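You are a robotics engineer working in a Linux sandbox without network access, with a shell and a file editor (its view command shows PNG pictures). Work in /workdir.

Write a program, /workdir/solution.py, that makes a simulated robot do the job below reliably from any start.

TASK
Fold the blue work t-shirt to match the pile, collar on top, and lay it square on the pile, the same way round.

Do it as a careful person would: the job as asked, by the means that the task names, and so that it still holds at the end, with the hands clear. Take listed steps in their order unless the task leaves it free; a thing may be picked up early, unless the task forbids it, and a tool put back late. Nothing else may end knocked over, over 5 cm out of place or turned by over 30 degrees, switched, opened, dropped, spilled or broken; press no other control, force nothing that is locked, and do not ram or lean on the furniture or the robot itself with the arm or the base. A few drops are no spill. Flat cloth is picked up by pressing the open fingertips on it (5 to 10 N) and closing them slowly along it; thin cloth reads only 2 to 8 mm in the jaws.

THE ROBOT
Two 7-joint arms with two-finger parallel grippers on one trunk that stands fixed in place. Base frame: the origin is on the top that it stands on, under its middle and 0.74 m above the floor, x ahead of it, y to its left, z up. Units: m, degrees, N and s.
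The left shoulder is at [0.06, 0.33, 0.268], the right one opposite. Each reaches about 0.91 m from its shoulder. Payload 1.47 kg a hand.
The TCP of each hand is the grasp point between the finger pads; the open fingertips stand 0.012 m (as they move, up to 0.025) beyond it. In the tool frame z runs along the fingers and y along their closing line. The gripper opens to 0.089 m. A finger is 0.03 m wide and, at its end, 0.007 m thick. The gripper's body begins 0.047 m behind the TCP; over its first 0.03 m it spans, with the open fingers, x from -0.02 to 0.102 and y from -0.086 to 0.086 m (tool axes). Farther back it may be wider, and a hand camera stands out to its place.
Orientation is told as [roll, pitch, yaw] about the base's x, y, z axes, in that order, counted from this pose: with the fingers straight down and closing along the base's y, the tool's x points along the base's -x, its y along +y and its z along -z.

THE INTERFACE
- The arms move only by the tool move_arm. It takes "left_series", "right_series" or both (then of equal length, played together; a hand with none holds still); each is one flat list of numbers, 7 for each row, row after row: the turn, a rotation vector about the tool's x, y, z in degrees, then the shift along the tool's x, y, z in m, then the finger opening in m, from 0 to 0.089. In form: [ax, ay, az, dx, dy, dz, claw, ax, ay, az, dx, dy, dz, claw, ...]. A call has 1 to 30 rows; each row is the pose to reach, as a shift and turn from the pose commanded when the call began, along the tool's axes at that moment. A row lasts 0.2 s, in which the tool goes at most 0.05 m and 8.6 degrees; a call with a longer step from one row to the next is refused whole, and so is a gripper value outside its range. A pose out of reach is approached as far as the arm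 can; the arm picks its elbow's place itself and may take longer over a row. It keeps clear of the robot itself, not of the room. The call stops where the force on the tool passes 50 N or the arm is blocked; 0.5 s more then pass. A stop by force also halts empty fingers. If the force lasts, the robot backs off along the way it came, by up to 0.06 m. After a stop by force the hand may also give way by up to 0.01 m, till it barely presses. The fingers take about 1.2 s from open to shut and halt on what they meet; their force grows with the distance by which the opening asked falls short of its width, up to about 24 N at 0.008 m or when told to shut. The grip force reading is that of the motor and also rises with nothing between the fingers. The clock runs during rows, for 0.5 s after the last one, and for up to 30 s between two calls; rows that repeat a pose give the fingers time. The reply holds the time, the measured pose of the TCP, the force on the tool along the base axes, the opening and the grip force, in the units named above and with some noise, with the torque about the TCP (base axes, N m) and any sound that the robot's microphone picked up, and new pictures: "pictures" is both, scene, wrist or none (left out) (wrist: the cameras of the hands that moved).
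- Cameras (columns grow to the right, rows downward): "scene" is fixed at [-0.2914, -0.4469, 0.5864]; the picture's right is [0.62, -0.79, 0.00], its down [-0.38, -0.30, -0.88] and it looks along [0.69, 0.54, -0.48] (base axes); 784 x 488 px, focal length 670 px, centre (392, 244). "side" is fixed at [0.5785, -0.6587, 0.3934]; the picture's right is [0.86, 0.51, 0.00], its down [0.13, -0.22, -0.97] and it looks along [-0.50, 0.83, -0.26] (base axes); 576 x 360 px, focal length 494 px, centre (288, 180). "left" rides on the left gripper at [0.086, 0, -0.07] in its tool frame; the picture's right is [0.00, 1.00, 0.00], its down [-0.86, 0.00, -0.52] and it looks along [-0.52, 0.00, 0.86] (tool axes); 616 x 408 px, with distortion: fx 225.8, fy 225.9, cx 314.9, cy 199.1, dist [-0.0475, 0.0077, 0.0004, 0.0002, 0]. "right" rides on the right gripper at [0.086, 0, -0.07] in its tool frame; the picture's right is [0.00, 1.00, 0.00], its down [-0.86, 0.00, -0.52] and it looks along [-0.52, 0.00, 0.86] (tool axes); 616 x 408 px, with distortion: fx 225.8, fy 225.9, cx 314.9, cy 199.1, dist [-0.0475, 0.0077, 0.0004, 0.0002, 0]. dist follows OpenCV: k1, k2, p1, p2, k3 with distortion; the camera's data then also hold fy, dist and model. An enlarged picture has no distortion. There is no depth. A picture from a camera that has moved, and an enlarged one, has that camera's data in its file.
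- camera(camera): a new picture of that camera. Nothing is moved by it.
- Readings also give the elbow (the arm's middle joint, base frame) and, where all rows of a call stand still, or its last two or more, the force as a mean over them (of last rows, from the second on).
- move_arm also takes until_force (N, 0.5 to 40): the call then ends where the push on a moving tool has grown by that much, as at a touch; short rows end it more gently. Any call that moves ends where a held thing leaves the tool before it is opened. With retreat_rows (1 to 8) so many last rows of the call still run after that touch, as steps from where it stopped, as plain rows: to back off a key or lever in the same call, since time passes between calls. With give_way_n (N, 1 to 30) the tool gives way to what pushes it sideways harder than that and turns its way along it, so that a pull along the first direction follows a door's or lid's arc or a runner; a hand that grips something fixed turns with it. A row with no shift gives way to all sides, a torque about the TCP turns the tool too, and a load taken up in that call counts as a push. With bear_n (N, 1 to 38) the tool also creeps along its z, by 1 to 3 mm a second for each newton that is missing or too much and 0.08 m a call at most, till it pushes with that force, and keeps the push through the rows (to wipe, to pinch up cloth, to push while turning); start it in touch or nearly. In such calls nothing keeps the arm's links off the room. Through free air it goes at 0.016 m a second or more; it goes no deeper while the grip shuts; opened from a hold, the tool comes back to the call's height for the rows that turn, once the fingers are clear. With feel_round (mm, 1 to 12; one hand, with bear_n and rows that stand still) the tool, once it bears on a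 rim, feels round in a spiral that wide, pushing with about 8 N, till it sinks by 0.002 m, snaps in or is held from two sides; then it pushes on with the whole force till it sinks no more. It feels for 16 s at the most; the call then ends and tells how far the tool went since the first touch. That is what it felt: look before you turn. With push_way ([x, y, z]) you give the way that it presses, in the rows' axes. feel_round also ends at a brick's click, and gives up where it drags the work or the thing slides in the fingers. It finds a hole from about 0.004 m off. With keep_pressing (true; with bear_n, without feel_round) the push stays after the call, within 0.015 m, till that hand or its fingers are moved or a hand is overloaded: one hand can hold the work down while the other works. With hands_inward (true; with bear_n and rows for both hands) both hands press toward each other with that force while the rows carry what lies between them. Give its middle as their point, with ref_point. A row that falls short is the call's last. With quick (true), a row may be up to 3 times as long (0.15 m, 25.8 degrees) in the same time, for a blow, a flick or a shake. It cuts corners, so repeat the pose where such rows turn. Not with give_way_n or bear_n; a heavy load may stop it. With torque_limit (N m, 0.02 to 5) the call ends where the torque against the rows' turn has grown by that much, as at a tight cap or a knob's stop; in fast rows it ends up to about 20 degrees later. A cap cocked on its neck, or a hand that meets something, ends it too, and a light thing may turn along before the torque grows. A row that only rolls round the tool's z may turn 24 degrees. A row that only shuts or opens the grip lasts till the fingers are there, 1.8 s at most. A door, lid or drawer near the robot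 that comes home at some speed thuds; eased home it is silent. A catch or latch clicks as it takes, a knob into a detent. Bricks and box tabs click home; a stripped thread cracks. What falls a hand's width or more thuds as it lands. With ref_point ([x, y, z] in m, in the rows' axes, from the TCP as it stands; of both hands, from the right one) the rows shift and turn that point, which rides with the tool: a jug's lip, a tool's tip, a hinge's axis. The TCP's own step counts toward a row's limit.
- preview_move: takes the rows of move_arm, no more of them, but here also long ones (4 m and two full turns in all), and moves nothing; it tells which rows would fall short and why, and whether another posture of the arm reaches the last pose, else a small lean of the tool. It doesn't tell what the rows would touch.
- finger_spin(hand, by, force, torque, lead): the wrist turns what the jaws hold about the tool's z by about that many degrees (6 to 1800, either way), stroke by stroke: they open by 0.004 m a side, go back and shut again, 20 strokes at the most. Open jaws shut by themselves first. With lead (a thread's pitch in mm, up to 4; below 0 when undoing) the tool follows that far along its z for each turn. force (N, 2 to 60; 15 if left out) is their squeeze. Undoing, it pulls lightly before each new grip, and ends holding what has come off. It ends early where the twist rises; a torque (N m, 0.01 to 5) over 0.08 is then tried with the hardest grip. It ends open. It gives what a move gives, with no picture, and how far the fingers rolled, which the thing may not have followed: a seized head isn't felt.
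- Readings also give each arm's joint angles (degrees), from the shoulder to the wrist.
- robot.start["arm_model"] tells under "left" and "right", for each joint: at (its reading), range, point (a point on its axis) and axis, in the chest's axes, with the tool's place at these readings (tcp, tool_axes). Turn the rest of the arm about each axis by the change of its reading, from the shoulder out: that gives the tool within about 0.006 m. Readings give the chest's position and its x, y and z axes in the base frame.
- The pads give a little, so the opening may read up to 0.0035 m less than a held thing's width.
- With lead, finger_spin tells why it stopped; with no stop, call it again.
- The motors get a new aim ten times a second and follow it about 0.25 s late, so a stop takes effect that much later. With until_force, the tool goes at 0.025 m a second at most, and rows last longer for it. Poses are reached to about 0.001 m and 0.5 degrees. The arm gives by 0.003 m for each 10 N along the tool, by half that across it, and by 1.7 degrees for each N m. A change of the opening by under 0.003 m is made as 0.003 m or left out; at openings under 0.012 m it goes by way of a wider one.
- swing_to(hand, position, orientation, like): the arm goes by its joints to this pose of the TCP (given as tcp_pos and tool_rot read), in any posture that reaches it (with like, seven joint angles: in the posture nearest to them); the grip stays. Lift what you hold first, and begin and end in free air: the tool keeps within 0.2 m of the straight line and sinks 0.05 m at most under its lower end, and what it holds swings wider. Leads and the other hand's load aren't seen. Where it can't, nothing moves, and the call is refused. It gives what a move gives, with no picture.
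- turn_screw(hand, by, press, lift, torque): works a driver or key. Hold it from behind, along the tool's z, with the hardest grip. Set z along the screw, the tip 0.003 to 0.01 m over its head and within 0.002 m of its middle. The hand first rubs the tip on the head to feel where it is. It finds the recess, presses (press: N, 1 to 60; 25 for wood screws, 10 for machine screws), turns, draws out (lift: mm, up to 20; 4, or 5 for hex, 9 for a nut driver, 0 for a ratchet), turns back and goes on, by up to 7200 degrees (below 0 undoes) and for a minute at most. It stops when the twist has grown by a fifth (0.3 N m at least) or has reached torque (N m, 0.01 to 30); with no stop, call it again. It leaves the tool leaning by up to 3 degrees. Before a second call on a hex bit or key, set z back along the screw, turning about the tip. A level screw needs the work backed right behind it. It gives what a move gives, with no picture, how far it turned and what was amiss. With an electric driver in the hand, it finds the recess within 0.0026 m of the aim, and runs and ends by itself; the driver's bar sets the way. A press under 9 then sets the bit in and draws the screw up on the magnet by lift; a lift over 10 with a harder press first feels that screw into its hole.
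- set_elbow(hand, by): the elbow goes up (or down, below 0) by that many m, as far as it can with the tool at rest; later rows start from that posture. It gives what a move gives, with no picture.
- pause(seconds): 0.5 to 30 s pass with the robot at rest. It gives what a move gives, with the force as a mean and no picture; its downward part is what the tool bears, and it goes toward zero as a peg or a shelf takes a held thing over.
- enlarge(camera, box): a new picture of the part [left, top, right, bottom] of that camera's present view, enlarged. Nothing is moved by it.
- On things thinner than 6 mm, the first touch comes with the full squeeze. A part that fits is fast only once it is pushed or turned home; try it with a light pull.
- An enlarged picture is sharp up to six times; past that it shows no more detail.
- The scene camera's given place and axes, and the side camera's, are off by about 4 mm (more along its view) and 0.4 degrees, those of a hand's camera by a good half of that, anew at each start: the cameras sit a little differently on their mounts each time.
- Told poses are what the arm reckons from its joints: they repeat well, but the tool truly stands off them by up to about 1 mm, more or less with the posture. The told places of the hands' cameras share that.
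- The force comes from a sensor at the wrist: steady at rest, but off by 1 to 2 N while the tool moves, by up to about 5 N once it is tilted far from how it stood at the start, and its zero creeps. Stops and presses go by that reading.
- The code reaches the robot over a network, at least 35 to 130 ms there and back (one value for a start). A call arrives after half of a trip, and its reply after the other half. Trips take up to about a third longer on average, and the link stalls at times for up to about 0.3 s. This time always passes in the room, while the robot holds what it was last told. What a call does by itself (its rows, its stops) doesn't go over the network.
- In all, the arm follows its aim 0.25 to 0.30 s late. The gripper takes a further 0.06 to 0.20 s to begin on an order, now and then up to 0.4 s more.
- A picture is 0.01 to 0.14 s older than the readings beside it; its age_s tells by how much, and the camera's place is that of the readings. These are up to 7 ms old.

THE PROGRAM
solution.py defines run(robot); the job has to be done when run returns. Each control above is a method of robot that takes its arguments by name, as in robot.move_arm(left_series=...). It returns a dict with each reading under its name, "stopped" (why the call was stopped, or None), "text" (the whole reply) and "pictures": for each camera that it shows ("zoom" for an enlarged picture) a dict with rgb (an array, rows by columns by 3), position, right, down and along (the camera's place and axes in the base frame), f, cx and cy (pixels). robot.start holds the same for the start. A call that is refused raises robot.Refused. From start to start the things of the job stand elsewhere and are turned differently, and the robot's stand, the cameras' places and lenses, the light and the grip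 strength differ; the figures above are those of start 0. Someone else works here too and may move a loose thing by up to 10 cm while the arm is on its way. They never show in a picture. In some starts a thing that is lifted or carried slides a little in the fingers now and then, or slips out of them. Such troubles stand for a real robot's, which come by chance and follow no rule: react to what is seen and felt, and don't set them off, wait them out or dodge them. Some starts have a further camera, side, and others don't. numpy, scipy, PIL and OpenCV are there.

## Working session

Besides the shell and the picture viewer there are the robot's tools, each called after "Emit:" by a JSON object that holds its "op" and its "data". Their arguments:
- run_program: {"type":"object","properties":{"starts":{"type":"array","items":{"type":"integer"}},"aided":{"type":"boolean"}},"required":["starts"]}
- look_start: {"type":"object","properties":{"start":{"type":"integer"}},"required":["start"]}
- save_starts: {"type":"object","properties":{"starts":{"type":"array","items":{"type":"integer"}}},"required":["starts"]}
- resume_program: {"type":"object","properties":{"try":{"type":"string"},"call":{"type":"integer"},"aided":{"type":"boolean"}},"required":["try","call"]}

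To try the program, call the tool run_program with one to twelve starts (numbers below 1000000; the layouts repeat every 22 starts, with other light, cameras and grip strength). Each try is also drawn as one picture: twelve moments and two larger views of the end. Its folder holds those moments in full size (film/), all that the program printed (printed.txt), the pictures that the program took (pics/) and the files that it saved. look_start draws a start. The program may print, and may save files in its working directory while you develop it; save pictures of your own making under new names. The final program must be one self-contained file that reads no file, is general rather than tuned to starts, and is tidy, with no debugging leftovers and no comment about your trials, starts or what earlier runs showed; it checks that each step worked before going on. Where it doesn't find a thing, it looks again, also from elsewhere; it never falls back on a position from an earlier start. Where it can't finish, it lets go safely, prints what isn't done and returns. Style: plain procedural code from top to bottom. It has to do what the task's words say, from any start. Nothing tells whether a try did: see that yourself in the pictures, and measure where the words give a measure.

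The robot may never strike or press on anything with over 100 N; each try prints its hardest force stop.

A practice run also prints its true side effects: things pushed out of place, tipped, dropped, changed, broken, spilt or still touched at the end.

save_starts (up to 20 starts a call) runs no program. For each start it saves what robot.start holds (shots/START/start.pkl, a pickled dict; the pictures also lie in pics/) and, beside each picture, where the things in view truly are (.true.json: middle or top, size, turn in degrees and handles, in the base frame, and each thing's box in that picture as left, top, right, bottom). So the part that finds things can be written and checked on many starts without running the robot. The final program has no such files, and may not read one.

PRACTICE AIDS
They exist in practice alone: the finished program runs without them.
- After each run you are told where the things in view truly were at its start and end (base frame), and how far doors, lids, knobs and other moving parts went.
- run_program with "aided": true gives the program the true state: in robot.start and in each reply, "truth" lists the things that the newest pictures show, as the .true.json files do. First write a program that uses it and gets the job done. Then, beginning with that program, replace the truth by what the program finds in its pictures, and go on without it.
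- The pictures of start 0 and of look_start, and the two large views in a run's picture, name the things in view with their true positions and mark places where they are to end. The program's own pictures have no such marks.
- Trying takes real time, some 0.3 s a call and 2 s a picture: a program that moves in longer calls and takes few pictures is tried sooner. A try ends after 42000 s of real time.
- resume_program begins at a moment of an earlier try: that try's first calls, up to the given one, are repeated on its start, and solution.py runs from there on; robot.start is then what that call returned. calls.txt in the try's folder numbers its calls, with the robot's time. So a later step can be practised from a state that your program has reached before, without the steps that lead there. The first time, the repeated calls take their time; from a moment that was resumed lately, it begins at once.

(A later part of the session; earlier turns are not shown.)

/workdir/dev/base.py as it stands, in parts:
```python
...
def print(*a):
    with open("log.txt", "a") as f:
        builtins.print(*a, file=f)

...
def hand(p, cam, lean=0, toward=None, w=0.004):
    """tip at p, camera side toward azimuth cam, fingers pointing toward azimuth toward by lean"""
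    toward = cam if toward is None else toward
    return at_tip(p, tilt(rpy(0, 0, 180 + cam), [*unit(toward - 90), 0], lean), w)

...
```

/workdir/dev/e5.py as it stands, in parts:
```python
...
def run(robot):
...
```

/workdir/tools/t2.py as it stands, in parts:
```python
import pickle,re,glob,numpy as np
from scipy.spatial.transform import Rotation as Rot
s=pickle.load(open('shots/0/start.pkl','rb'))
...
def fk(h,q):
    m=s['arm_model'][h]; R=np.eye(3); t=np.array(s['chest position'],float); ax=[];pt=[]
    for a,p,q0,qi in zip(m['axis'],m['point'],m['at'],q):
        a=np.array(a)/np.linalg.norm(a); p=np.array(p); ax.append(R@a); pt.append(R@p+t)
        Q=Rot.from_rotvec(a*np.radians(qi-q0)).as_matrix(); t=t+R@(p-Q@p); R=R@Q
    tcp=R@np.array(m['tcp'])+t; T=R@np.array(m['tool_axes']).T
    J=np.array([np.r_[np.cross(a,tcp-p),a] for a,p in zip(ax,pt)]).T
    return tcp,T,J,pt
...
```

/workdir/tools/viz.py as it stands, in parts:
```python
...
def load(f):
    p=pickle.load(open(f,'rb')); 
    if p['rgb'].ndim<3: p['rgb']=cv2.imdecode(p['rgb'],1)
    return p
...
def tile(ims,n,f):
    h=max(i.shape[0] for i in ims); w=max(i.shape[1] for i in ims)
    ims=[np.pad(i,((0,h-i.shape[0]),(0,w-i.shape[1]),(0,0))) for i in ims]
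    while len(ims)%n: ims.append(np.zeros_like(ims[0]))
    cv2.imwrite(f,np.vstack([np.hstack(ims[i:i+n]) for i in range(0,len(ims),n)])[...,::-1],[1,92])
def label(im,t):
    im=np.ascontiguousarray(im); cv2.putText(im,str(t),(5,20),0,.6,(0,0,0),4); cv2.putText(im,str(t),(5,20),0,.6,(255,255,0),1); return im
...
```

```bash
cd /workdir
mkdir -p src && cat > src/a_head.py <<'E'
"""Fold the t-shirt like those on the pile and lay it on top of them.

The shirt is handled four times, each time with both hands:
1. It is hung from its sleeves and laid down so that the hem lies open.
2. It is hung from the hem and laid down front up, with the shoulders flat.
3. It is hung from one side fold and laid down over the other: a strip as wide as the pile.
4. The strip is hung from its middle, which halves it, and is laid on the pile, collar first.

Places are in the base frame, in m and degrees. Pairs are in the order left hand, right hand.
"""
import itertools
import re

import cv2
import numpy as np
from scipy import ndimage
from scipy.spatial.transform import Rotation

HANDS = ("left", "right")
WIDE_OPEN = 0.089
FINGERTIP = 0.0246
REST = np.array([[15.0, -12.0, 0.0, 62.0, 0.0, 101.0, 15.0]] * 2)

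SHIRT_LENGTH = 0.685
SHIRT_WIDTH = 0.48
FOLDED = np.array([0.35, 0.275])
PILE_HEIGHT = 0.06
TABLE = np.array([1.2, 0.7])

# What the program knows: the robot, its last reply, its arms, the table and the pile.
KNOWN = {}


class Setback(Exception):
    """A step did not work."""


# ---------------------------------------------------------------- plane geometry

def heading(angle):
    return np.stack([np.cos(np.radians(angle)), np.sin(np.radians(angle))], -1)


def bearing(vector):
    return np.degrees(np.arctan2(vector[..., 1], vector[..., 0]))


def wrapped(angle):
    return (angle + 180) % 360 - 180


def from_frame(frame, points):
    """Table places of points given as (ahead, leftward) in a frame (x, y, angle)."""
    frame, points = np.asarray(frame, float), np.asarray(points, float)
    return (frame[..., :2] + points[..., :1] * heading(frame[..., 2])
            + points[..., 1:2] * heading(frame[..., 2] + 90))


def to_frame(frame, points):
    return (np.asarray(points)[..., :2] - frame[:2]) @ heading(frame[2] + np.array([0, 90])).T


def outside(frame, size, points):
    """How far points lie outside a rectangle about a frame; below zero inside it."""
    over = np.abs(to_frame(frame, points)) - size / 2
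    return np.linalg.norm(np.maximum(over, 0), axis=-1) + np.minimum(over.max(-1), 0)


E
cat > src/b_plan.py <<'E'
# ---------------------------------------------------------------- planning for the arms

# The robot as balls. Along an arm: shares of shoulder, elbow and wrist, then the radius.
ARM_BALLS = np.array([[1, 0, 0, .07], [.67, .33, 0, .06], [.33, .67, 0, .06], [0, 1, 0, .075],
                      [0, .75, .25, .065], [0, .5, .5, .06], [0, .25, .75, .055], [0, 0, 1, .06]])
HAND_BALLS = np.array([[0, 0, -.25, .052], [0, 0, -.18, .048], [0, 0, -.115, .052], [0, .04, -.065, .03],
                       [0, -.04, -.065, .03], [.055, 0, -.12, .025], [.085, 0, -.07, .028], [0, 0, -.015, .022]])
STAND_BALLS = np.array([[.06, y, z, .062] for y in (.33, -.33) for z in (.03, .1, .17)]
                       + [[0, 0, .04, .055], [.05, 0, .1, .04], [-.05, 0, .1, .055]]
                       + [[.045 - z / 4, 0, z, .04] for z in np.arange(.16, .9, .07)])

# How firmly an aim holds a hand to its place, to level fingertips, to its twist and to its lean.
EXACT = (300, 60, 60, 60)
PINCHING = (300, 60, 20, 3)
PLUCKING = (300, 60, 1.5, 3)
LAYING = (300, 3, 6, 1)
CARRYING = (300, 1, 2, 0.7)
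LOOSE = (15, 0.5, 1, 0.5)
FREE = (0, 0, 0, 0)


def aim(tip, facing, firmness, lean=0.0):
    """A hand's aim: its fingertips' place, the bearing of its camera side and its lean that way."""
    return np.array([*tip, facing, lean, *firmness], float)


def aimed_axes(aims):
    turns = np.stack([aims[..., 3], -aims[..., 4]], -1).reshape(-1, 2)
    axes = Rotation.from_euler("ZY", turns, degrees=True).as_matrix() * [1, -1, -1]
    return axes.reshape(aims.shape[:-1] + (3, 3))


def arm_chain(side, angles):
    """Joint places, joint axes, fingertip and tool axes of one arm for rows of joint angles."""
    model = KNOWN["arms"][side]
    turn, shift = np.tile(np.eye(3), (len(angles), 1, 1)), KNOWN["chest"]
    places, axes = [], []
    for axis, point, change in zip(model["axis"], model["point"], (angles - model["at"]).T):
        places.append(turn @ point + shift)
        axes.append(turn @ axis)
        turn = turn @ Rotation.from_rotvec(np.outer(change, axis), degrees=True).as_matrix()
        shift = places[-1] - turn @ point
    tool = turn @ model["tool_axes"].T
    return np.stack(places, 1), np.stack(axes, 1), turn @ model["tcp"] + shift + FINGERTIP * tool[:, :, 2], tool


def arm_balls(places, tip, tool):
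    on_hand = tip[:, None] + (HAND_BALLS[:, :3] - [0, 0, FINGERTIP]) @ tool.transpose(0, 2, 1)
    return np.concatenate([ARM_BALLS[:, :3] @ places[:, [0, 3, 4]], on_hand], 1)


def overlap(balls, radii, others, other_radii):
    """How deep each ball lies in the others."""
    squares = ((balls ** 2).sum(-1)[..., None] + (others ** 2).sum(-1)[..., None, :]
               - 2 * balls @ np.swapaxes(others, -1, -2))
    depths = np.maximum(radii[:, None] + other_radii + 0.012 - np.sqrt(np.abs(squares)), 0)
    return np.sqrt(np.einsum("...i,...i", depths, depths))


def faults(postures, aims):
    """All that is amiss with each posture of both arms: missed aims, joint limits and lack of room."""
    radii = np.r_[ARM_BALLS[:, 3], HAND_BALLS[:, 3]]
    wanted = aimed_axes(aims)
    terms, both = [], []
    for side in (0, 1):
        angles, firmness = postures[:, side], aims[:, side, 5:]
        places, _, tip, tool = arm_chain(side, angles)
        askew = tool - wanted[:, side]
        terms += [firmness[:, :1] * (tip - aims[:, side, :3]), firmness[:, 1:2] * askew[:, 2:, 1],
                  firmness[:, 2:3] * askew[:, :2, 1], firmness[:, 3:] * askew[:, :, 2]]
        low, high = KNOWN["arms"][side]["range"].T + [[8, 8, 8, 38, 8, 8, 8], [-8] * 7]
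        terms += [0.5 * (angles - np.clip(angles, low, high)), 0.004 * angles[:, [2, 4]]]
        balls = arm_balls(places, tip, tool)
        off_pile = np.hypot(np.maximum(outside(KNOWN["pile"], FOLDED + 0.03, balls), 0),
                            np.maximum(balls[..., 2] - PILE_HEIGHT, 0))
        terms += [100 * np.maximum(radii + 0.015 - np.minimum(balls[..., 2], off_pile), 0),
                  20 * np.maximum(outside(KNOWN["table"], TABLE, balls[:, 3:]) + radii[3:] - 0.02, 0),
                  100 * overlap(balls[:, 2:], radii[2:], STAND_BALLS[:, :3], STAND_BALLS[:, 3]),
                  100 * overlap(balls[:, 7:], radii[7:], balls[:, :3], radii[:3])]
        both.append(balls)
    return np.concatenate(terms + [100 * overlap(both[0], radii, both[1], radii)], 1)


def step_weights(postures):
    """The cost of the steps between postures, as a quadratic form.

    Rows move an arm by the least change of its joints, so a step that swings the elbow about a
    resting tool cannot be had and weighs heavily.
    """
    count = len(postures) - 1
    blocks = np.zeros((count, 2, 7, count, 2, 7))
    for side in (0, 1):
        places, axes, tip, _ = arm_chain(side, (postures[1:, side] + postures[:-1, side]) / 2)
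        effects = np.concatenate([np.cross(axes, tip[:, None] - places), axes], 2)
        for step, idle in enumerate(np.linalg.svd(effects)[0][:, :, 6]):
            blocks[step, side, :, step, side] = 4e-4 * np.eye(7) + 0.06 * np.outer(idle, idle)
    steps = np.kron(np.diff(np.eye(count + 1), axis=0), np.eye(14))
    return steps.T @ blocks.reshape(14 * count, -1) @ steps


def solve(aims, postures, rounds=30, keep_first=False):
    """Improve a run of postures toward a run of aims by damped least squares; gives cost and postures."""
    def cost_of(run):
        return (faults(run, aims) ** 2).sum() + run.ravel() @ weights @ run.ravel()

    count, first, damping = len(aims), 14 * keep_first, 0.1
    nudges = 0.01 * np.eye(15)[:, 1:].reshape(15, 2, 7)
    for _ in range(rounds):
        weights = step_weights(postures)
        terms = faults((postures[:, None] + nudges).reshape(-1, 2, 7), np.repeat(aims, 15, 0)).reshape(count, 15, -1)
        slopes = (terms[:, 1:] - terms[:, :1]) / 0.01
        gradient = (slopes @ terms[:, 0, :, None]).ravel() + weights @ postures.ravel()
        curvature = block_diag(*(slopes @ slopes.transpose(0, 2, 1))) + weights
        cost = cost_of(postures)
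        while damping < 1e3:
            change = np.zeros(14 * count)
            change[first:] = np.linalg.solve((curvature + damping * np.eye(14 * count))[first:, first:], -gradient[first:])
            better = postures + change.reshape(count, 2, 7)
            if cost_of(better) < cost:
                postures, damping = better, damping / 4
                break
            damping *= 6
    return cost_of(postures), postures


def first_guess(aims):
    """Postures near the aims, with each elbow straight above its arm."""
    bends = np.array(list(itertools.product(range(-100, 100, 8), range(36, 174, 8), range(-10, 170, 8))))
    samples = np.zeros((len(bends), 7))
    samples[:, [1, 3, 5]] = bends
    postures = np.zeros((len(aims), 2, 7))
    for side in (0, 1):
        places, _, tip, tool = arm_chain(side, samples)
        way = aims[:, side, :2] - places[0, 0, :2]
        misses = np.hypot(tip[:, 0] - places[0, 0, 0] - np.linalg.norm(way, axis=1)[:, None], tip[:, 2] - aims[:, side, 2:3])
        postures[:, side] = samples[np.argmin(12 * misses + np.abs(tool[:, 0, 2] - 0.15) + tool[:, 2, 2], 1)]
        sense = KNOWN["arms"][side]["axis"][0, 2]
        postures[:, side, 0] = sense * bearing(way)
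        postures[:, side, 6] = np.clip(sense * np.unwrap(wrapped(bearing(way) - aims[:, side, 3]), period=360), -165, 165)
    return postures


E
sed -i 's/^from scipy.spatial.transform/from scipy.linalg import block_diag\nfrom scipy.spatial.transform/' src/a_head.py
grep -h "t=" runs/005_start0/log.txt | cut -c1-300 | head; python3 -c "import numpy,scipy,cv2;print(numpy.__version__,scipy.__version__,cv2.__version__)"
python3 - <<'E'
import sys; sys.path.insert(0,'/workdir/tools')
from viz import *
for s in (0,1,2,3,5,8,9,10,15,16,17,18):
    T={}
    for f in glob.glob(f'/workdir/runs/005_start{s}/*.pkl'):
        for t in load(f)['truth'] or []:
            if t['name'].startswith('fold'): T[t['centre'][2]]=(t['centre'][:2],t['yaw'])
    print(s,sorted(T.items()))
E
```

```text
start t=0.0 wall=36228 | l [0.3805, 0.0935, 0.315] [0.0, 0.0, 0.0] w=0.0888 F=[0.0, 0.0, 0.0] q=[48, -16, -10, 118, -3, 76, -140] | r [0.4157, -0.2039, 0.3215] [0.0, -0.1, 0.0] w=0.0888 F=[0.0, 0.0, 0.0] q=[80, -32, -46, 120, -23, 83, -138]
right t=3.8 wall=36231 | l [0.3805, 0.0935, 0.3149] [0.0, 0.0, 0.0] w=0.0888 F=[-0.1, 0.0, 0.1] q=[48, -16, -10, 118, -3, 76, -140] | r [0.3797, -0.2402, 0.5496] [0.1, 5.2, 180.0] w=0.0888 F=[-0.2, -0.2, -0.3] q=[15, -16, 1, 79, -1, 112, 16]
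left t=7.6 wall=36234 | l [0.3799, 0.2397, 0.5497] [-0.2, 5.1, -180.0] w=0.0888 F=[-0.2, 0.1, 0.0] q=[17, -16, 0, 79, -1, 112, 16] | r [0.3798, -0.2401, 0.5495] [0.1, 5.2, -179.9] w=0.0888 F=[-0.3, 0.2, -0.4] q=[15, -16, 0, 79, -1, 112, 15]
over t=9.8 wall=36237 | l [0.3796, 0.4001, 0.549] [-0.1, 5.0, 179.9] w=0.0888 F=[-0.2, -0.4, -0.2] q=[11, -18, -16, 80, -5, 112, -6] | r [0.276, -0.0459, 0.4505] [0.0, 19.8, 179.7] w=0.0888 F=[0.0, 0.4, 0.6] q=[20, -34, 27, 111, 1, 85, 46]
2.3.5 1.16.1 4.12.0
0 []
1 []
2 []
3 []
5 []
8 []
9 []
10 []
15 []
16 []
17 []
18 []
```

```bash
cd /workdir && cat runs/005_start0/printed.txt | cut -c1-600; python3 - <<'E'
import sys; sys.path.insert(0,'/workdir/tools')
from viz import *
for s in (0,1,2):
    for f in glob.glob(f'/workdir/runs/005_start{s}/*.pkl'):
        print(f,[t['name'] for t in load(f)['truth'] or []])
E
cat runs/005_start0/log.txt | cut -c1-500; ls runs/004_start0; cut -c1-700 runs/004_start0/log.txt | tail -5
```

```text
/workdir/runs/005_start0/top_right.pkl ['blue work t-shirt']
/workdir/runs/005_start0/zoom.pkl ['blue work t-shirt']
/workdir/runs/005_start0/top_left.pkl ['blue work t-shirt']
/workdir/runs/005_start0/near.pkl ['blue work t-shirt']
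/workdir/runs/005_start1/top_right.pkl ['blue work t-shirt']
/workdir/runs/005_start1/zoom.pkl ['blue work t-shirt']
/workdir/runs/005_start1/top_left.pkl ['blue work t-shirt']
/workdir/runs/005_start1/near.pkl ['blue work t-shirt']
/workdir/runs/005_start2/top_right.pkl ['blue work t-shirt']
/workdir/runs/005_start2/zoom.pkl ['blue work t-shirt']
/workdir/runs/005_start2/top_left.pkl ['blue work t-shirt']
/workdir/runs/005_start2/near.pkl ['blue work t-shirt']
start t=0.0 wall=36228 | l [0.3805, 0.0935, 0.315] [0.0, 0.0, 0.0] w=0.0888 F=[0.0, 0.0, 0.0] q=[48, -16, -10, 118, -3, 76, -140] | r [0.4157, -0.2039, 0.3215] [0.0, -0.1, 0.0] w=0.0888 F=[0.0, 0.0, 0.0] q=[80, -32, -46, 120, -23, 83, -138]
    truth {'centre': [0.246, -0.046, 0.019], 'top_z': 0.066, 'own_corners': [[0.33, -0.265, 0.002], [0.164, 0.165, 0.001], [0.09, 0.211, 0.021], [0.361, -0.33, 0.013]], 'lies_open': 0.3, 'neck': [0.156, -0.067, 0.015]}
right t=3.8 wall=36231 | l [0.3805, 0.0935, 0.3149] [0.0, 0.0, 0.0] w=0.0888 F=[-0.1, 0.0, 0.1] q=[48, -16, -10, 118, -3, 76, -140] | r [0.3797, -0.2402, 0.5496] [0.1, 5.2, 180.0] w=0.0888 F=[-0.2, -0.2, -0.3] q=[15, -16, 1, 79, -1, 112, 16]
    truth {'centre': [0.246, -0.046, 0.019], 'top_z': 0.066, 'own_corners': [[0.33, -0.265, 0.002], [0.164, 0.165, 0.001], [0.09, 0.211, 0.021], [0.361, -0.33, 0.013]], 'lies_open': 0.3, 'neck': [0.156, -0.067, 0.015]}
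left t=7.6 wall=36234 | l [0.3799, 0.2397, 0.5497] [-0.2, 5.1, -180.0] w=0.0888 F=[-0.2, 0.1, 0.0] q=[17, -16, 0, 79, -1, 112, 16] | r [0.3798, -0.2401, 0.5495] [0.1, 5.2, -179.9] w=0.0888 F=[-0.3, 0.2, -0.4] q=[15, -16, 0, 79, -1, 112, 15]
    truth {'centre': [0.246, -0.046, 0.019], 'top_z': 0.066, 'own_corners': [[0.33, -0.265, 0.002], [0.164, 0.165, 0.001], [0.09, 0.211, 0.021], [0.361, -0.33, 0.013]], 'lies_open': 0.3, 'neck': [0.156, -0.067, 0.015]}
    truth top_left {'centre': [0.246, -0.046, 0.019], 'top_z': 0.066, 'own_corners': [[0.33, -0.265, 0.002], [0.164, 0.165, 0.001], [0.09, 0.211, 0.021], [0.361, -0.33, 0.013]], 'lies_open': 0.3, 'neck': [0.156, -0.067, 0.015]}
    truth top_right {'centre': [0.246, -0.046, 0.019], 'top_z': 0.066, 'own_corners': [[0.33, -0.265, 0.002], [0.164, 0.165, 0.001], [0.09, 0.211, 0.021], [0.361, -0.33, 0.013]], 'lies_open': 0.3, 'neck': [0.156, -0.067, 0.015]}
over t=9.8 wall=36237 | l [0.3796, 0.4001, 0.549] [-0.1, 5.0, 179.9] w=0.0888 F=[-0.2, -0.4, -0.2] q=[11, -18, -16, 80, -5, 112, -6] | r [0.276, -0.0459, 0.4505] [0.0, 19.8, 179.7] w=0.0888 F=[0.0, 0.4, 0.6] q=[20, -34, 27, 111, 1, 85, 46]
    truth {'centre': [0.246, -0.046, 0.019], 'top_z': 0.066, 'own_corners': [[0.33, -0.265, 0.002], [0.164, 0.165, 0.001], [0.09, 0.211, 0.021], [0.361, -0.33, 0.013]], 'lies_open': 0.3, 'neck': [0.156, -0.067, 0.015]}
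    truth near {'centre': [0.246, -0.046, 0.019], 'top_z': 0.066, 'own_corners': [[0.33, -0.265, 0.002], [0.164, 0.165, 0.001], [0.09, 0.211, 0.021], [0.361, -0.33, 0.013]], 'lies_open': 0.3, 'neck': [0.156, -0.067, 0.015]}
    truth zoom {'centre': [0.246, -0.046, 0.019], 'top_z': 0.066, 'own_corners': [[0.33, -0.265, 0.002], [0.164, 0.165, 0.001], [0.09, 0.211, 0.021], [0.361, -0.33, 0.013]], 'lies_open': 0.3, 'neck': [0.156, -0.067, 0.015]}
calls.txt
film
film.png
pics
printed.txt
scene.pkl
solution.py
top_left.pkl
top_right.pkl
zoom_left.pkl
zoom_right.pklcut: runs/004_start0/log.txt: No such file or directory
```

```bash
cd /workdir && python3 - <<'E'
import re
s=open('src/b_plan.py').read()
a=s.index('# How firmly'); b=s.index('def aim(')
s=s[:a]+'''# How firmly an aim holds a hand to its place, to level fingertips, to its twist, to its lean
# and to its distance from the other hand.
EXACT = (300, 60, 60, 60, 0)
PINCHING = (500, 60, 30, 3, 0)
PLUCKING = (300, 60, 1.5, 3, 0)
LAYING = (200, 3, 6, 1, 500)
CARRYING = (50, 1, 2, 0.7, 500)
LEAVING = (30, 1, 2, 0.7, 0)
FREE = (0, 0, 0, 0, 0)


'''+s[b:]
s=s.replace("firmness[:, 3:] * askew[:, :, 2]]","firmness[:, 3:4] * askew[:, :, 2]]")
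s=s.replace("terms, both = [], []","terms, both, tips = [], [], []").replace("        both.append(balls)\n","        both.append(balls)\n        tips.append(tip)\n    stretch = np.linalg.norm(tips[0] - tips[1], axis=1) - np.linalg.norm(aims[:, 0, :3] - aims[:, 1, :3], axis=1)\n    terms.append((aims[:, :, 9].min(1) * stretch)[:, None])\n")
s=s.replace("def step_weights(postures):","def step_weights(postures, by_rows):").replace("0.06 * np.outer","0.06 * by_rows * np.outer")
a=s.index('def solve('); b=s.index('def first_guess')
s=s[:a]+'''def solve(aims, postures, rounds=25, movable=True, by_rows=True):
    """Improve a run of postures toward a run of aims by damped least squares; gives cost and postures."""
    def cost_of(run):
        return (faults(run, aims) ** 2).sum() + run.ravel() @ weights @ run.ravel()

    count, damping = len(aims), 0.03
    free = np.repeat(np.broadcast_to(movable, (count, 2)), 7)
    nudges = 0.01 * np.eye(15)[:, 1:].reshape(15, 2, 7)
    for _ in range(rounds):
        weights = step_weights(postures, by_rows)
        terms = faults((postures[:, None] + nudges).reshape(-1, 2, 7), np.repeat(aims, 15, 0)).reshape(count, 15, -1)
        slopes = (terms[:, 1:] - terms[:, :1]) / 0.01
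        gradient = (slopes @ terms[:, 0, :, None]).ravel() + weights @ postures.ravel()
        curvature = (block_diag(*(slopes @ slopes.transpose(0, 2, 1))) + weights)[np.ix_(free, free)]
        cost = cost_of(postures)
        while damping < 1e3:
            better = postures.copy()
            better.ravel()[free] -= np.linalg.solve(curvature + damping * np.eye(free.sum()), gradient[free])
            if cost_of(better) < cost:
                postures, damping = better, damping / 3
                break
            damping *= 5
        else:
            break
    return cost_of(postures), postures


'''+s[b:]
open('src/b_plan.py','w').write(s)
s=open('src/a_head.py').read()
s=re.sub(r'REST = .*\n','',s)
open('src/a_head.py','w').write(s)
E
cat > src/d_see.py <<'E'
# ---------------------------------------------------------------- seeing

CELL = 0.002
GRID = np.stack(np.meshgrid(np.arange(-0.5, 1.1, CELL), np.arange(-1.0, 1.0, CELL), indexing="ij"), -1)
BLUE = 0.15


def blueness(picture, places, height):
    """How blue a hand's picture is at places of that height; NaN out of view and behind the open jaws."""
    rays = np.concatenate([places, np.full(places.shape[:-1] + (1,), height)], -1) - picture["position"]
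    depth = np.maximum(rays @ picture["along"], 1e-3)
    x, y = np.clip(rays @ picture["right"] / depth, -2.5, 2.5), np.clip(rays @ picture["down"] / depth, -1.5, 1.5)
    hidden = (y > 0.74) | ((y > 0.16) & (np.abs(x) > 0.3) & (np.abs(x) < 0.55 + 1.4 * y))
    k1, k2, p1, p2, k3 = picture.get("dist", [0] * 5)
    square = x * x + y * y
    scale = 1 + square * (k1 + square * (k2 + square * k3))
    column = picture["cx"] + picture["f"] * (x * scale + 2 * p1 * x * y + p2 * (square + 2 * x * x))
    row = picture["cy"] + picture.get("fy", picture["f"]) * (y * scale + p1 * (square + 2 * y * y) + 2 * p2 * x * y)
    red, _, blue = np.moveaxis(picture["rgb"].astype(np.float32), 2, 0)
    values = cv2.remap((blue - red) / (blue + red + 20), np.float32(column - 0.5), np.float32(row - 0.5),
                       cv2.INTER_LINEAR, borderValue=np.nan)
    return np.where(hidden, np.nan, values)


def blend(pictures, layers, places):
    """One map from a map per picture, each counting most straight under its camera; zero where none sees."""
    weights = np.array([np.isfinite(layer) / (0.05 + ((places - picture["position"][:2]) ** 2).sum(-1)) ** 3
                        for picture, layer in zip(pictures, layers)])
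    return (weights * np.nan_to_num(layers)).sum(0) / np.maximum(weights.sum(0), 1e-9)


def blue_map(pictures, places, height):
    return blend(pictures, [blueness(picture, places, height) for picture in pictures], places)


def best_rectangle(scores, size):
    """The frame of the rectangle of that size that gathers the most of a map over the grid, and its mean."""
    def best_at(angle):
        frame = np.array([0.3, 0.0, angle])
        cells = np.float32((from_frame(frame, patch) - GRID[0, 0]) / CELL)
        means = cv2.blur(cv2.remap(smooth, cells[..., 1], cells[..., 0], cv2.INTER_LINEAR), window,
                         borderType=cv2.BORDER_CONSTANT)
        return means.max(), *from_frame(frame, patch[means >= means.max() - 1e-4].mean(0)), angle

    step = 0.005
    smooth = cv2.GaussianBlur(np.float32(scores), (0, 0), 1.5)
    patch = np.stack(np.meshgrid(*[np.arange(-1.1, 1.1, step)] * 2, indexing="ij"), -1)
    window = tuple(int(side / step) // 2 * 2 + 1 for side in size[::-1])
    rough = max(best_at(angle) for angle in range(0, 180, 5))[3]
    mean, *frame = max(best_at(angle) for angle in rough + np.arange(-4, 4.1, 0.5))
    return np.array(frame), mean


def find_table(pictures):
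    """The table is what has the colour that surrounds the shirts."""
    layers = []
    for picture in pictures:
        tint = blueness(picture, GRID, 0.0)
        cloth = ndimage.binary_opening(tint > BLUE, iterations=10)
        gap = ndimage.distance_transform_edt(~cloth) * CELL
        wood = np.nanmedian(tint[(gap > 0.01) & (gap < 0.04)])
        layers.append(np.where(cloth, 1, np.clip((wood + 0.07 - tint) / 0.03, -1, 1)))
    return best_rectangle(blend(pictures, layers, GRID), TABLE)


def find_pile(pictures):
    """The pile is the blue rectangle; its frame points to the collar, away from the lettering."""
    tint = blue_map(pictures, GRID, PILE_HEIGHT - 0.01)
    frame, filled = best_rectangle(ndimage.binary_fill_holes(tint > BLUE), FOLDED)
    inner = outside(frame, FOLDED, GRID) < -0.045
    printed = inner & (tint < 0.7 * np.median(tint[inner]))
    if printed.sum() < 50:
        return frame, 0.0
    if to_frame(frame, GRID[printed])[:, 0].mean() > 0:
        frame[2] = wrapped(frame[2] + 180)
    return frame, filled


def find_shirt(pictures, height):
    """The cells that the shirt covers: the largest blue patch on the table beside the pile."""
    tint = blue_map(pictures, GRID, height)
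    tint[(outside(KNOWN["table"], TABLE, GRID) > 0.04) | (outside(KNOWN["pile"], FOLDED, GRID) < 0.025)] = 0
    patches, count = ndimage.label(ndimage.binary_opening(tint > BLUE, iterations=2))
    areas = np.bincount(patches.ravel())[1:] * CELL ** 2
    if not count or areas.max() < 0.02:
        raise Setback("the shirt is not to be seen on the table")
    return ndimage.binary_fill_holes(patches == 1 + areas.argmax())


def farthest(cloth, angle):
    """The point of the shirt that lies farthest toward a bearing."""
    points = GRID[cloth]
    reach = points @ heading(angle)
    return points[reach > reach.max() - CELL].mean(0)


def far_ends(cloth):
    """Places just inside the two ends of the shirt that lie farthest apart."""
    points = GRID[cloth]
    angle = max(range(0, 180, 3), key=lambda angle: np.ptp(points @ heading(angle)))
    ends = [farthest(cloth, angle), farthest(cloth, angle + 180)]
    return np.array([points[np.linalg.norm(points - end, axis=1) < 0.048].mean(0) for end in ends])


E
cat > tools/t3.py <<'E'
import sys,time; sys.path.insert(0,'tools')
import viz
exec(open('src/a_head.py').read()+open('src/d_see.py').read())
ims=[]
for s in (0,1,2,3,5,8,9,10,15,16,17,18):
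    P=[viz.load(f'runs/005_start{s}/top_{h}.pkl') for h in HANDS]
    t=time.time()
    KNOWN['table'],a=find_table(P); KNOWN['pile'],b=find_pile(P); c=find_shirt(P,.012); e=far_ends(c)
    oc=np.array(P[0]['truth'][0]['own_corners'])[2:,:2]
    print(s,KNOWN['table'].round(3),round(a,2),KNOWN['pile'].round(3),round(b,2),np.linalg.norm(e[:,None]-oc,axis=2).min(1).round(3),'%.1f'%(time.time()-t))
    im=np.clip(blue_map(P,GRID,0.01)*300+128,0,255).astype('u1'); im=cv2.cvtColor(im,8)
    im[np.abs(outside(KNOWN['table'],TABLE,GRID))<.003]=(255,0,0); im[np.abs(outside(KNOWN['pile'],FOLDED,GRID))<.003]=(0,255,0)
    im[c&~ndimage.binary_erosion(c,iterations=2)]=(0,0,255)
    for p in e: im[np.linalg.norm(GRID-p,axis=2)<.01]=(255,0,0)
    ims.append(viz.label(cv2.resize(im[::-1,::-1],None,fx=.45,fy=.45,interpolation=3),s))
viz.tile(ims,4,'view/a.jpg')
E
python3 tools/t3.py
```

```text
0 [ 0.162 -0.195 92.   ] 0.6 [   0.2     -0.588 -178.5  ] 0.91 [0.024 0.022] 2.9
1 [  0.306  -0.188 133.5  ] 0.69 [ 2.44e-01  1.80e-02 -6.80e+01] 0.6 [0.187 0.468] 2.8
2 [ 0.275  0.191 88.5  ] 0.77 [ 0.224  0.566 -6.   ] 0.97 [0.021 0.015] 2.8
3 [ 0.24   0.105 90.   ] 0.71 [   0.369   -0.245 -174.5  ] 0.92 [0.028 0.028] 2.8
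5 [ 0.363 -0.334 90.5  ] 0.52 [   0.546   -0.444 -123.5  ] 0.72 [0.024 0.028] 2.8
8 [ 0.241  0.111 89.5  ] 0.73 [   0.354   -0.26  -171.5  ] 0.93 [0.023 0.026] 2.9
9 [  0.307  -0.188 134.   ] 0.72 [ 2.3e-01 -9.0e-03  9.5e+01] 0.64 [0.234 0.308] 2.8
10 [ 0.175 -0.2   94.5  ] 0.62 [ 1.54e-01 -5.63e-01 -1.77e+02] 0.92 [0.019 0.021] 2.8
15 [  0.242  -0.176 134.5  ] 0.69 [   0.558   -0.34  -126.5  ] 0.73 [0.026 0.027] 2.8
16 [  0.256  -0.193 133.5  ] 0.61 [   0.532   -0.388 -144.   ] 0.79 [0.035 0.022] 2.8
17 [ 0.273  0.19  89.   ] 0.75 [0.251 0.563 6.   ] 0.94 [0.025 0.023] 2.8
18 [  0.302  -0.173 134.5  ] 0.72 [   0.578   -0.427 -139.   ] 0.67 [0.025 0.018] 2.8
```

View /workdir/view/a.jpg

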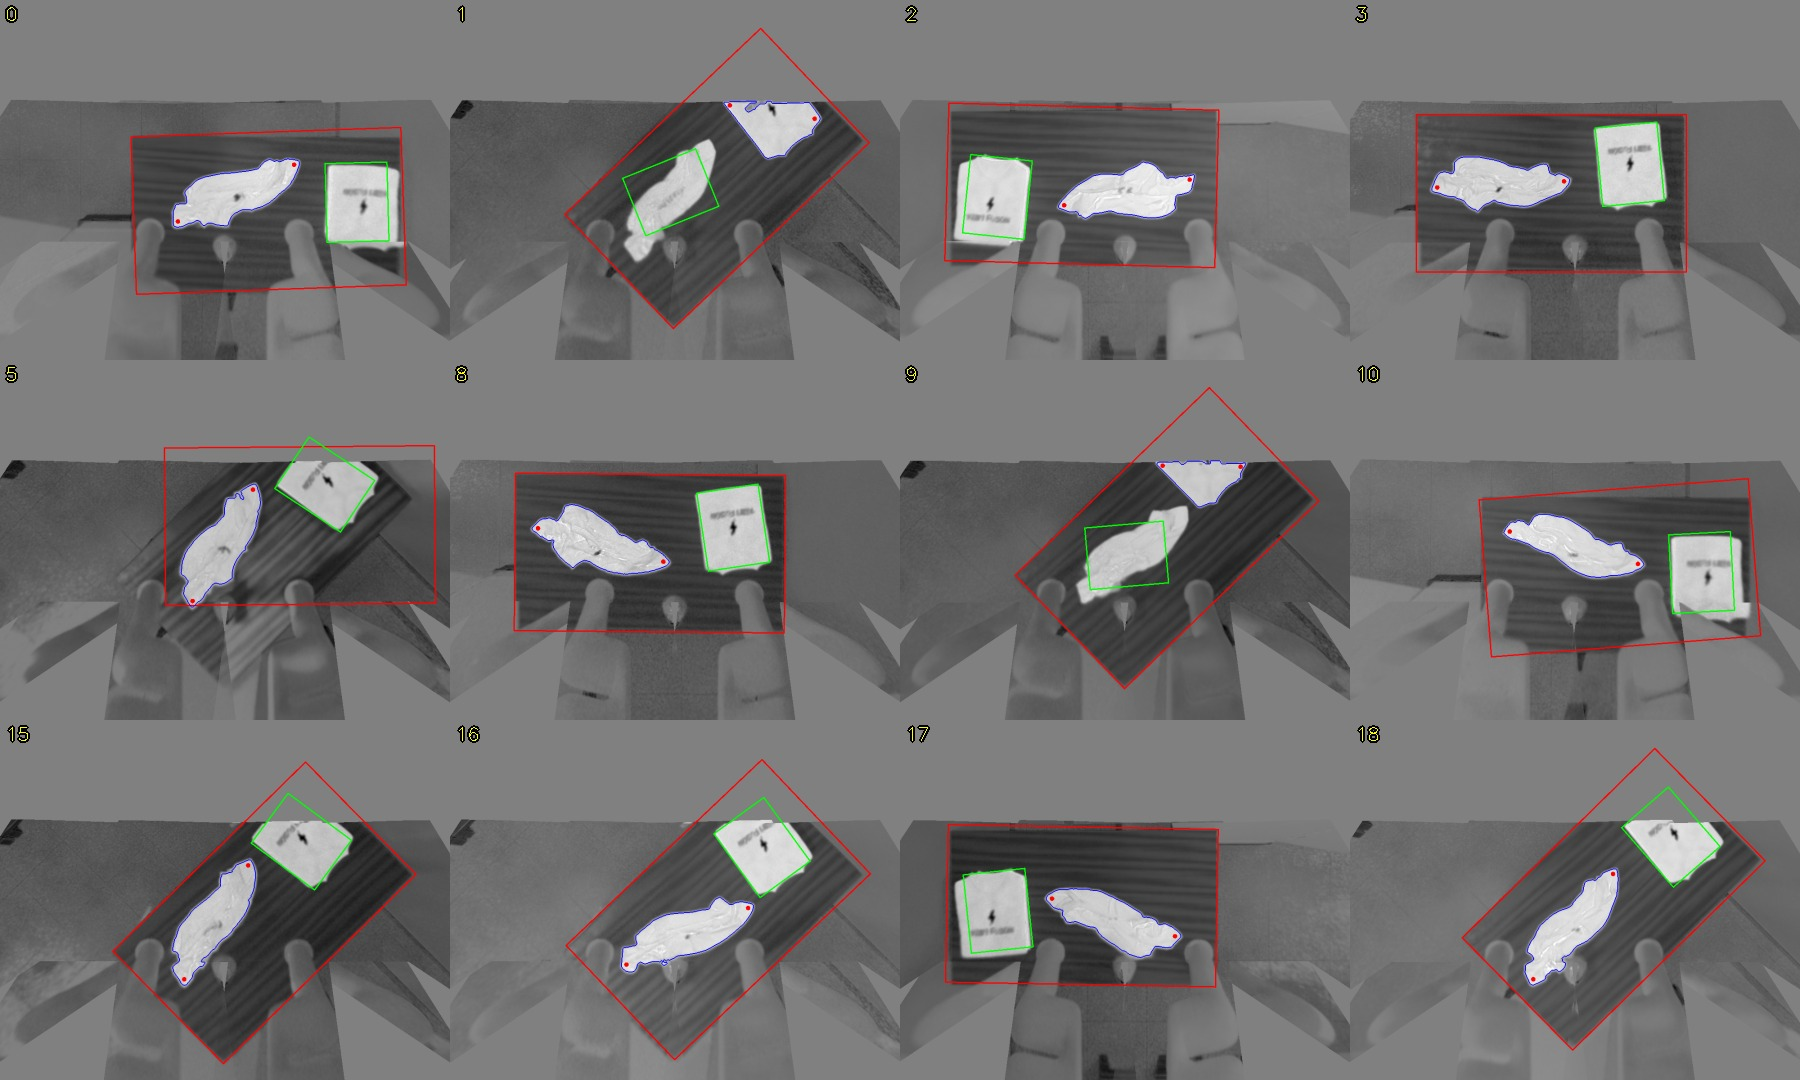

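```bash
cd /workdir && python3 - <<'E'
s=open('src/d_see.py').read()
a=s.index('def find_table'); b=s.index('def find_pile')
s=s[:a]+'''def find_table(pictures):
    """The table is the rectangle across whose edges the warm colour of the wood falls off most."""
    slopes = []
    for picture in pictures:
        tint = blueness(picture, GRID, 0.0)
        slope = np.gradient(ndimage.gaussian_filter(np.where(tint > BLUE, np.nan, tint), 2), CELL)
        slopes.append(slope / np.hypot(np.hypot(*slope), 3.0))
    outflow = sum(np.gradient(blend(pictures, [slope[axis] for slope in slopes], GRID), CELL, axis=axis)
                  for axis in (0, 1))
    frame, mean = best_rectangle(outflow, TABLE)
    return frame, mean * TABLE.prod() / (2 * TABLE.sum())


'''+s[b:]
s=s.replace("range(0, 180, 5))[3]","range(0, 180, 2))[3]").replace("np.arange(-4, 4.1, 0.5)","np.arange(-2, 2.1, 0.5)")
open('src/d_see.py','w').write(s)
E
python3 tools/t3.py
```

```text
0 [ 0.138 -0.189 89.5  ] 0.48 [   0.2     -0.588 -178.5  ] 0.91 [0.024 0.022] 4.1
1 [  0.302  -0.173 134.5  ] 0.49 [ 2.44e-01  1.80e-02 -6.80e+01] 0.6 [0.187 0.468] 4.0
2 [ 0.26   0.185 90.   ] 0.58 [ 0.224  0.566 -6.   ] 0.97 [0.021 0.015] 4.0
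3 [ 0.239  0.109 90.5  ] 0.61 [   0.369   -0.245 -174.5  ] 0.92 [0.028 0.028] 4.1
5 [  0.313  -0.174 133.5  ] 0.26 [   0.546   -0.444 -123.5  ] 0.72 [0.024 0.028] 4.1
8 [ 0.236  0.111 89.5  ] 0.65 [   0.354   -0.26  -171.5  ] 0.93 [0.023 0.026] 4.2
9 [  0.304  -0.173 135.   ] 0.51 [ 2.3e-01 -9.0e-03  9.5e+01] 0.64 [0.234 0.308] 4.1
10 [ 0.135 -0.18  90.   ] 0.55 [ 1.54e-01 -5.63e-01 -1.77e+02] 0.92 [0.019 0.021] 3.9
15 [  0.236  -0.17  135.   ] 0.54 [   0.558   -0.34  -126.5  ] 0.73 [0.026 0.027] 4.0
16 [  0.236  -0.17  135.   ] 0.46 [   0.532   -0.388 -144.   ] 0.79 [0.035 0.022] 4.0
17 [ 0.26   0.185 90.   ] 0.62 [0.251 0.563 6.   ] 0.94 [0.025 0.023] 4.1
18 [  0.296  -0.166 135.   ] 0.53 [   0.578   -0.427 -139.   ] 0.67 [0.025 0.018] 4.0
```

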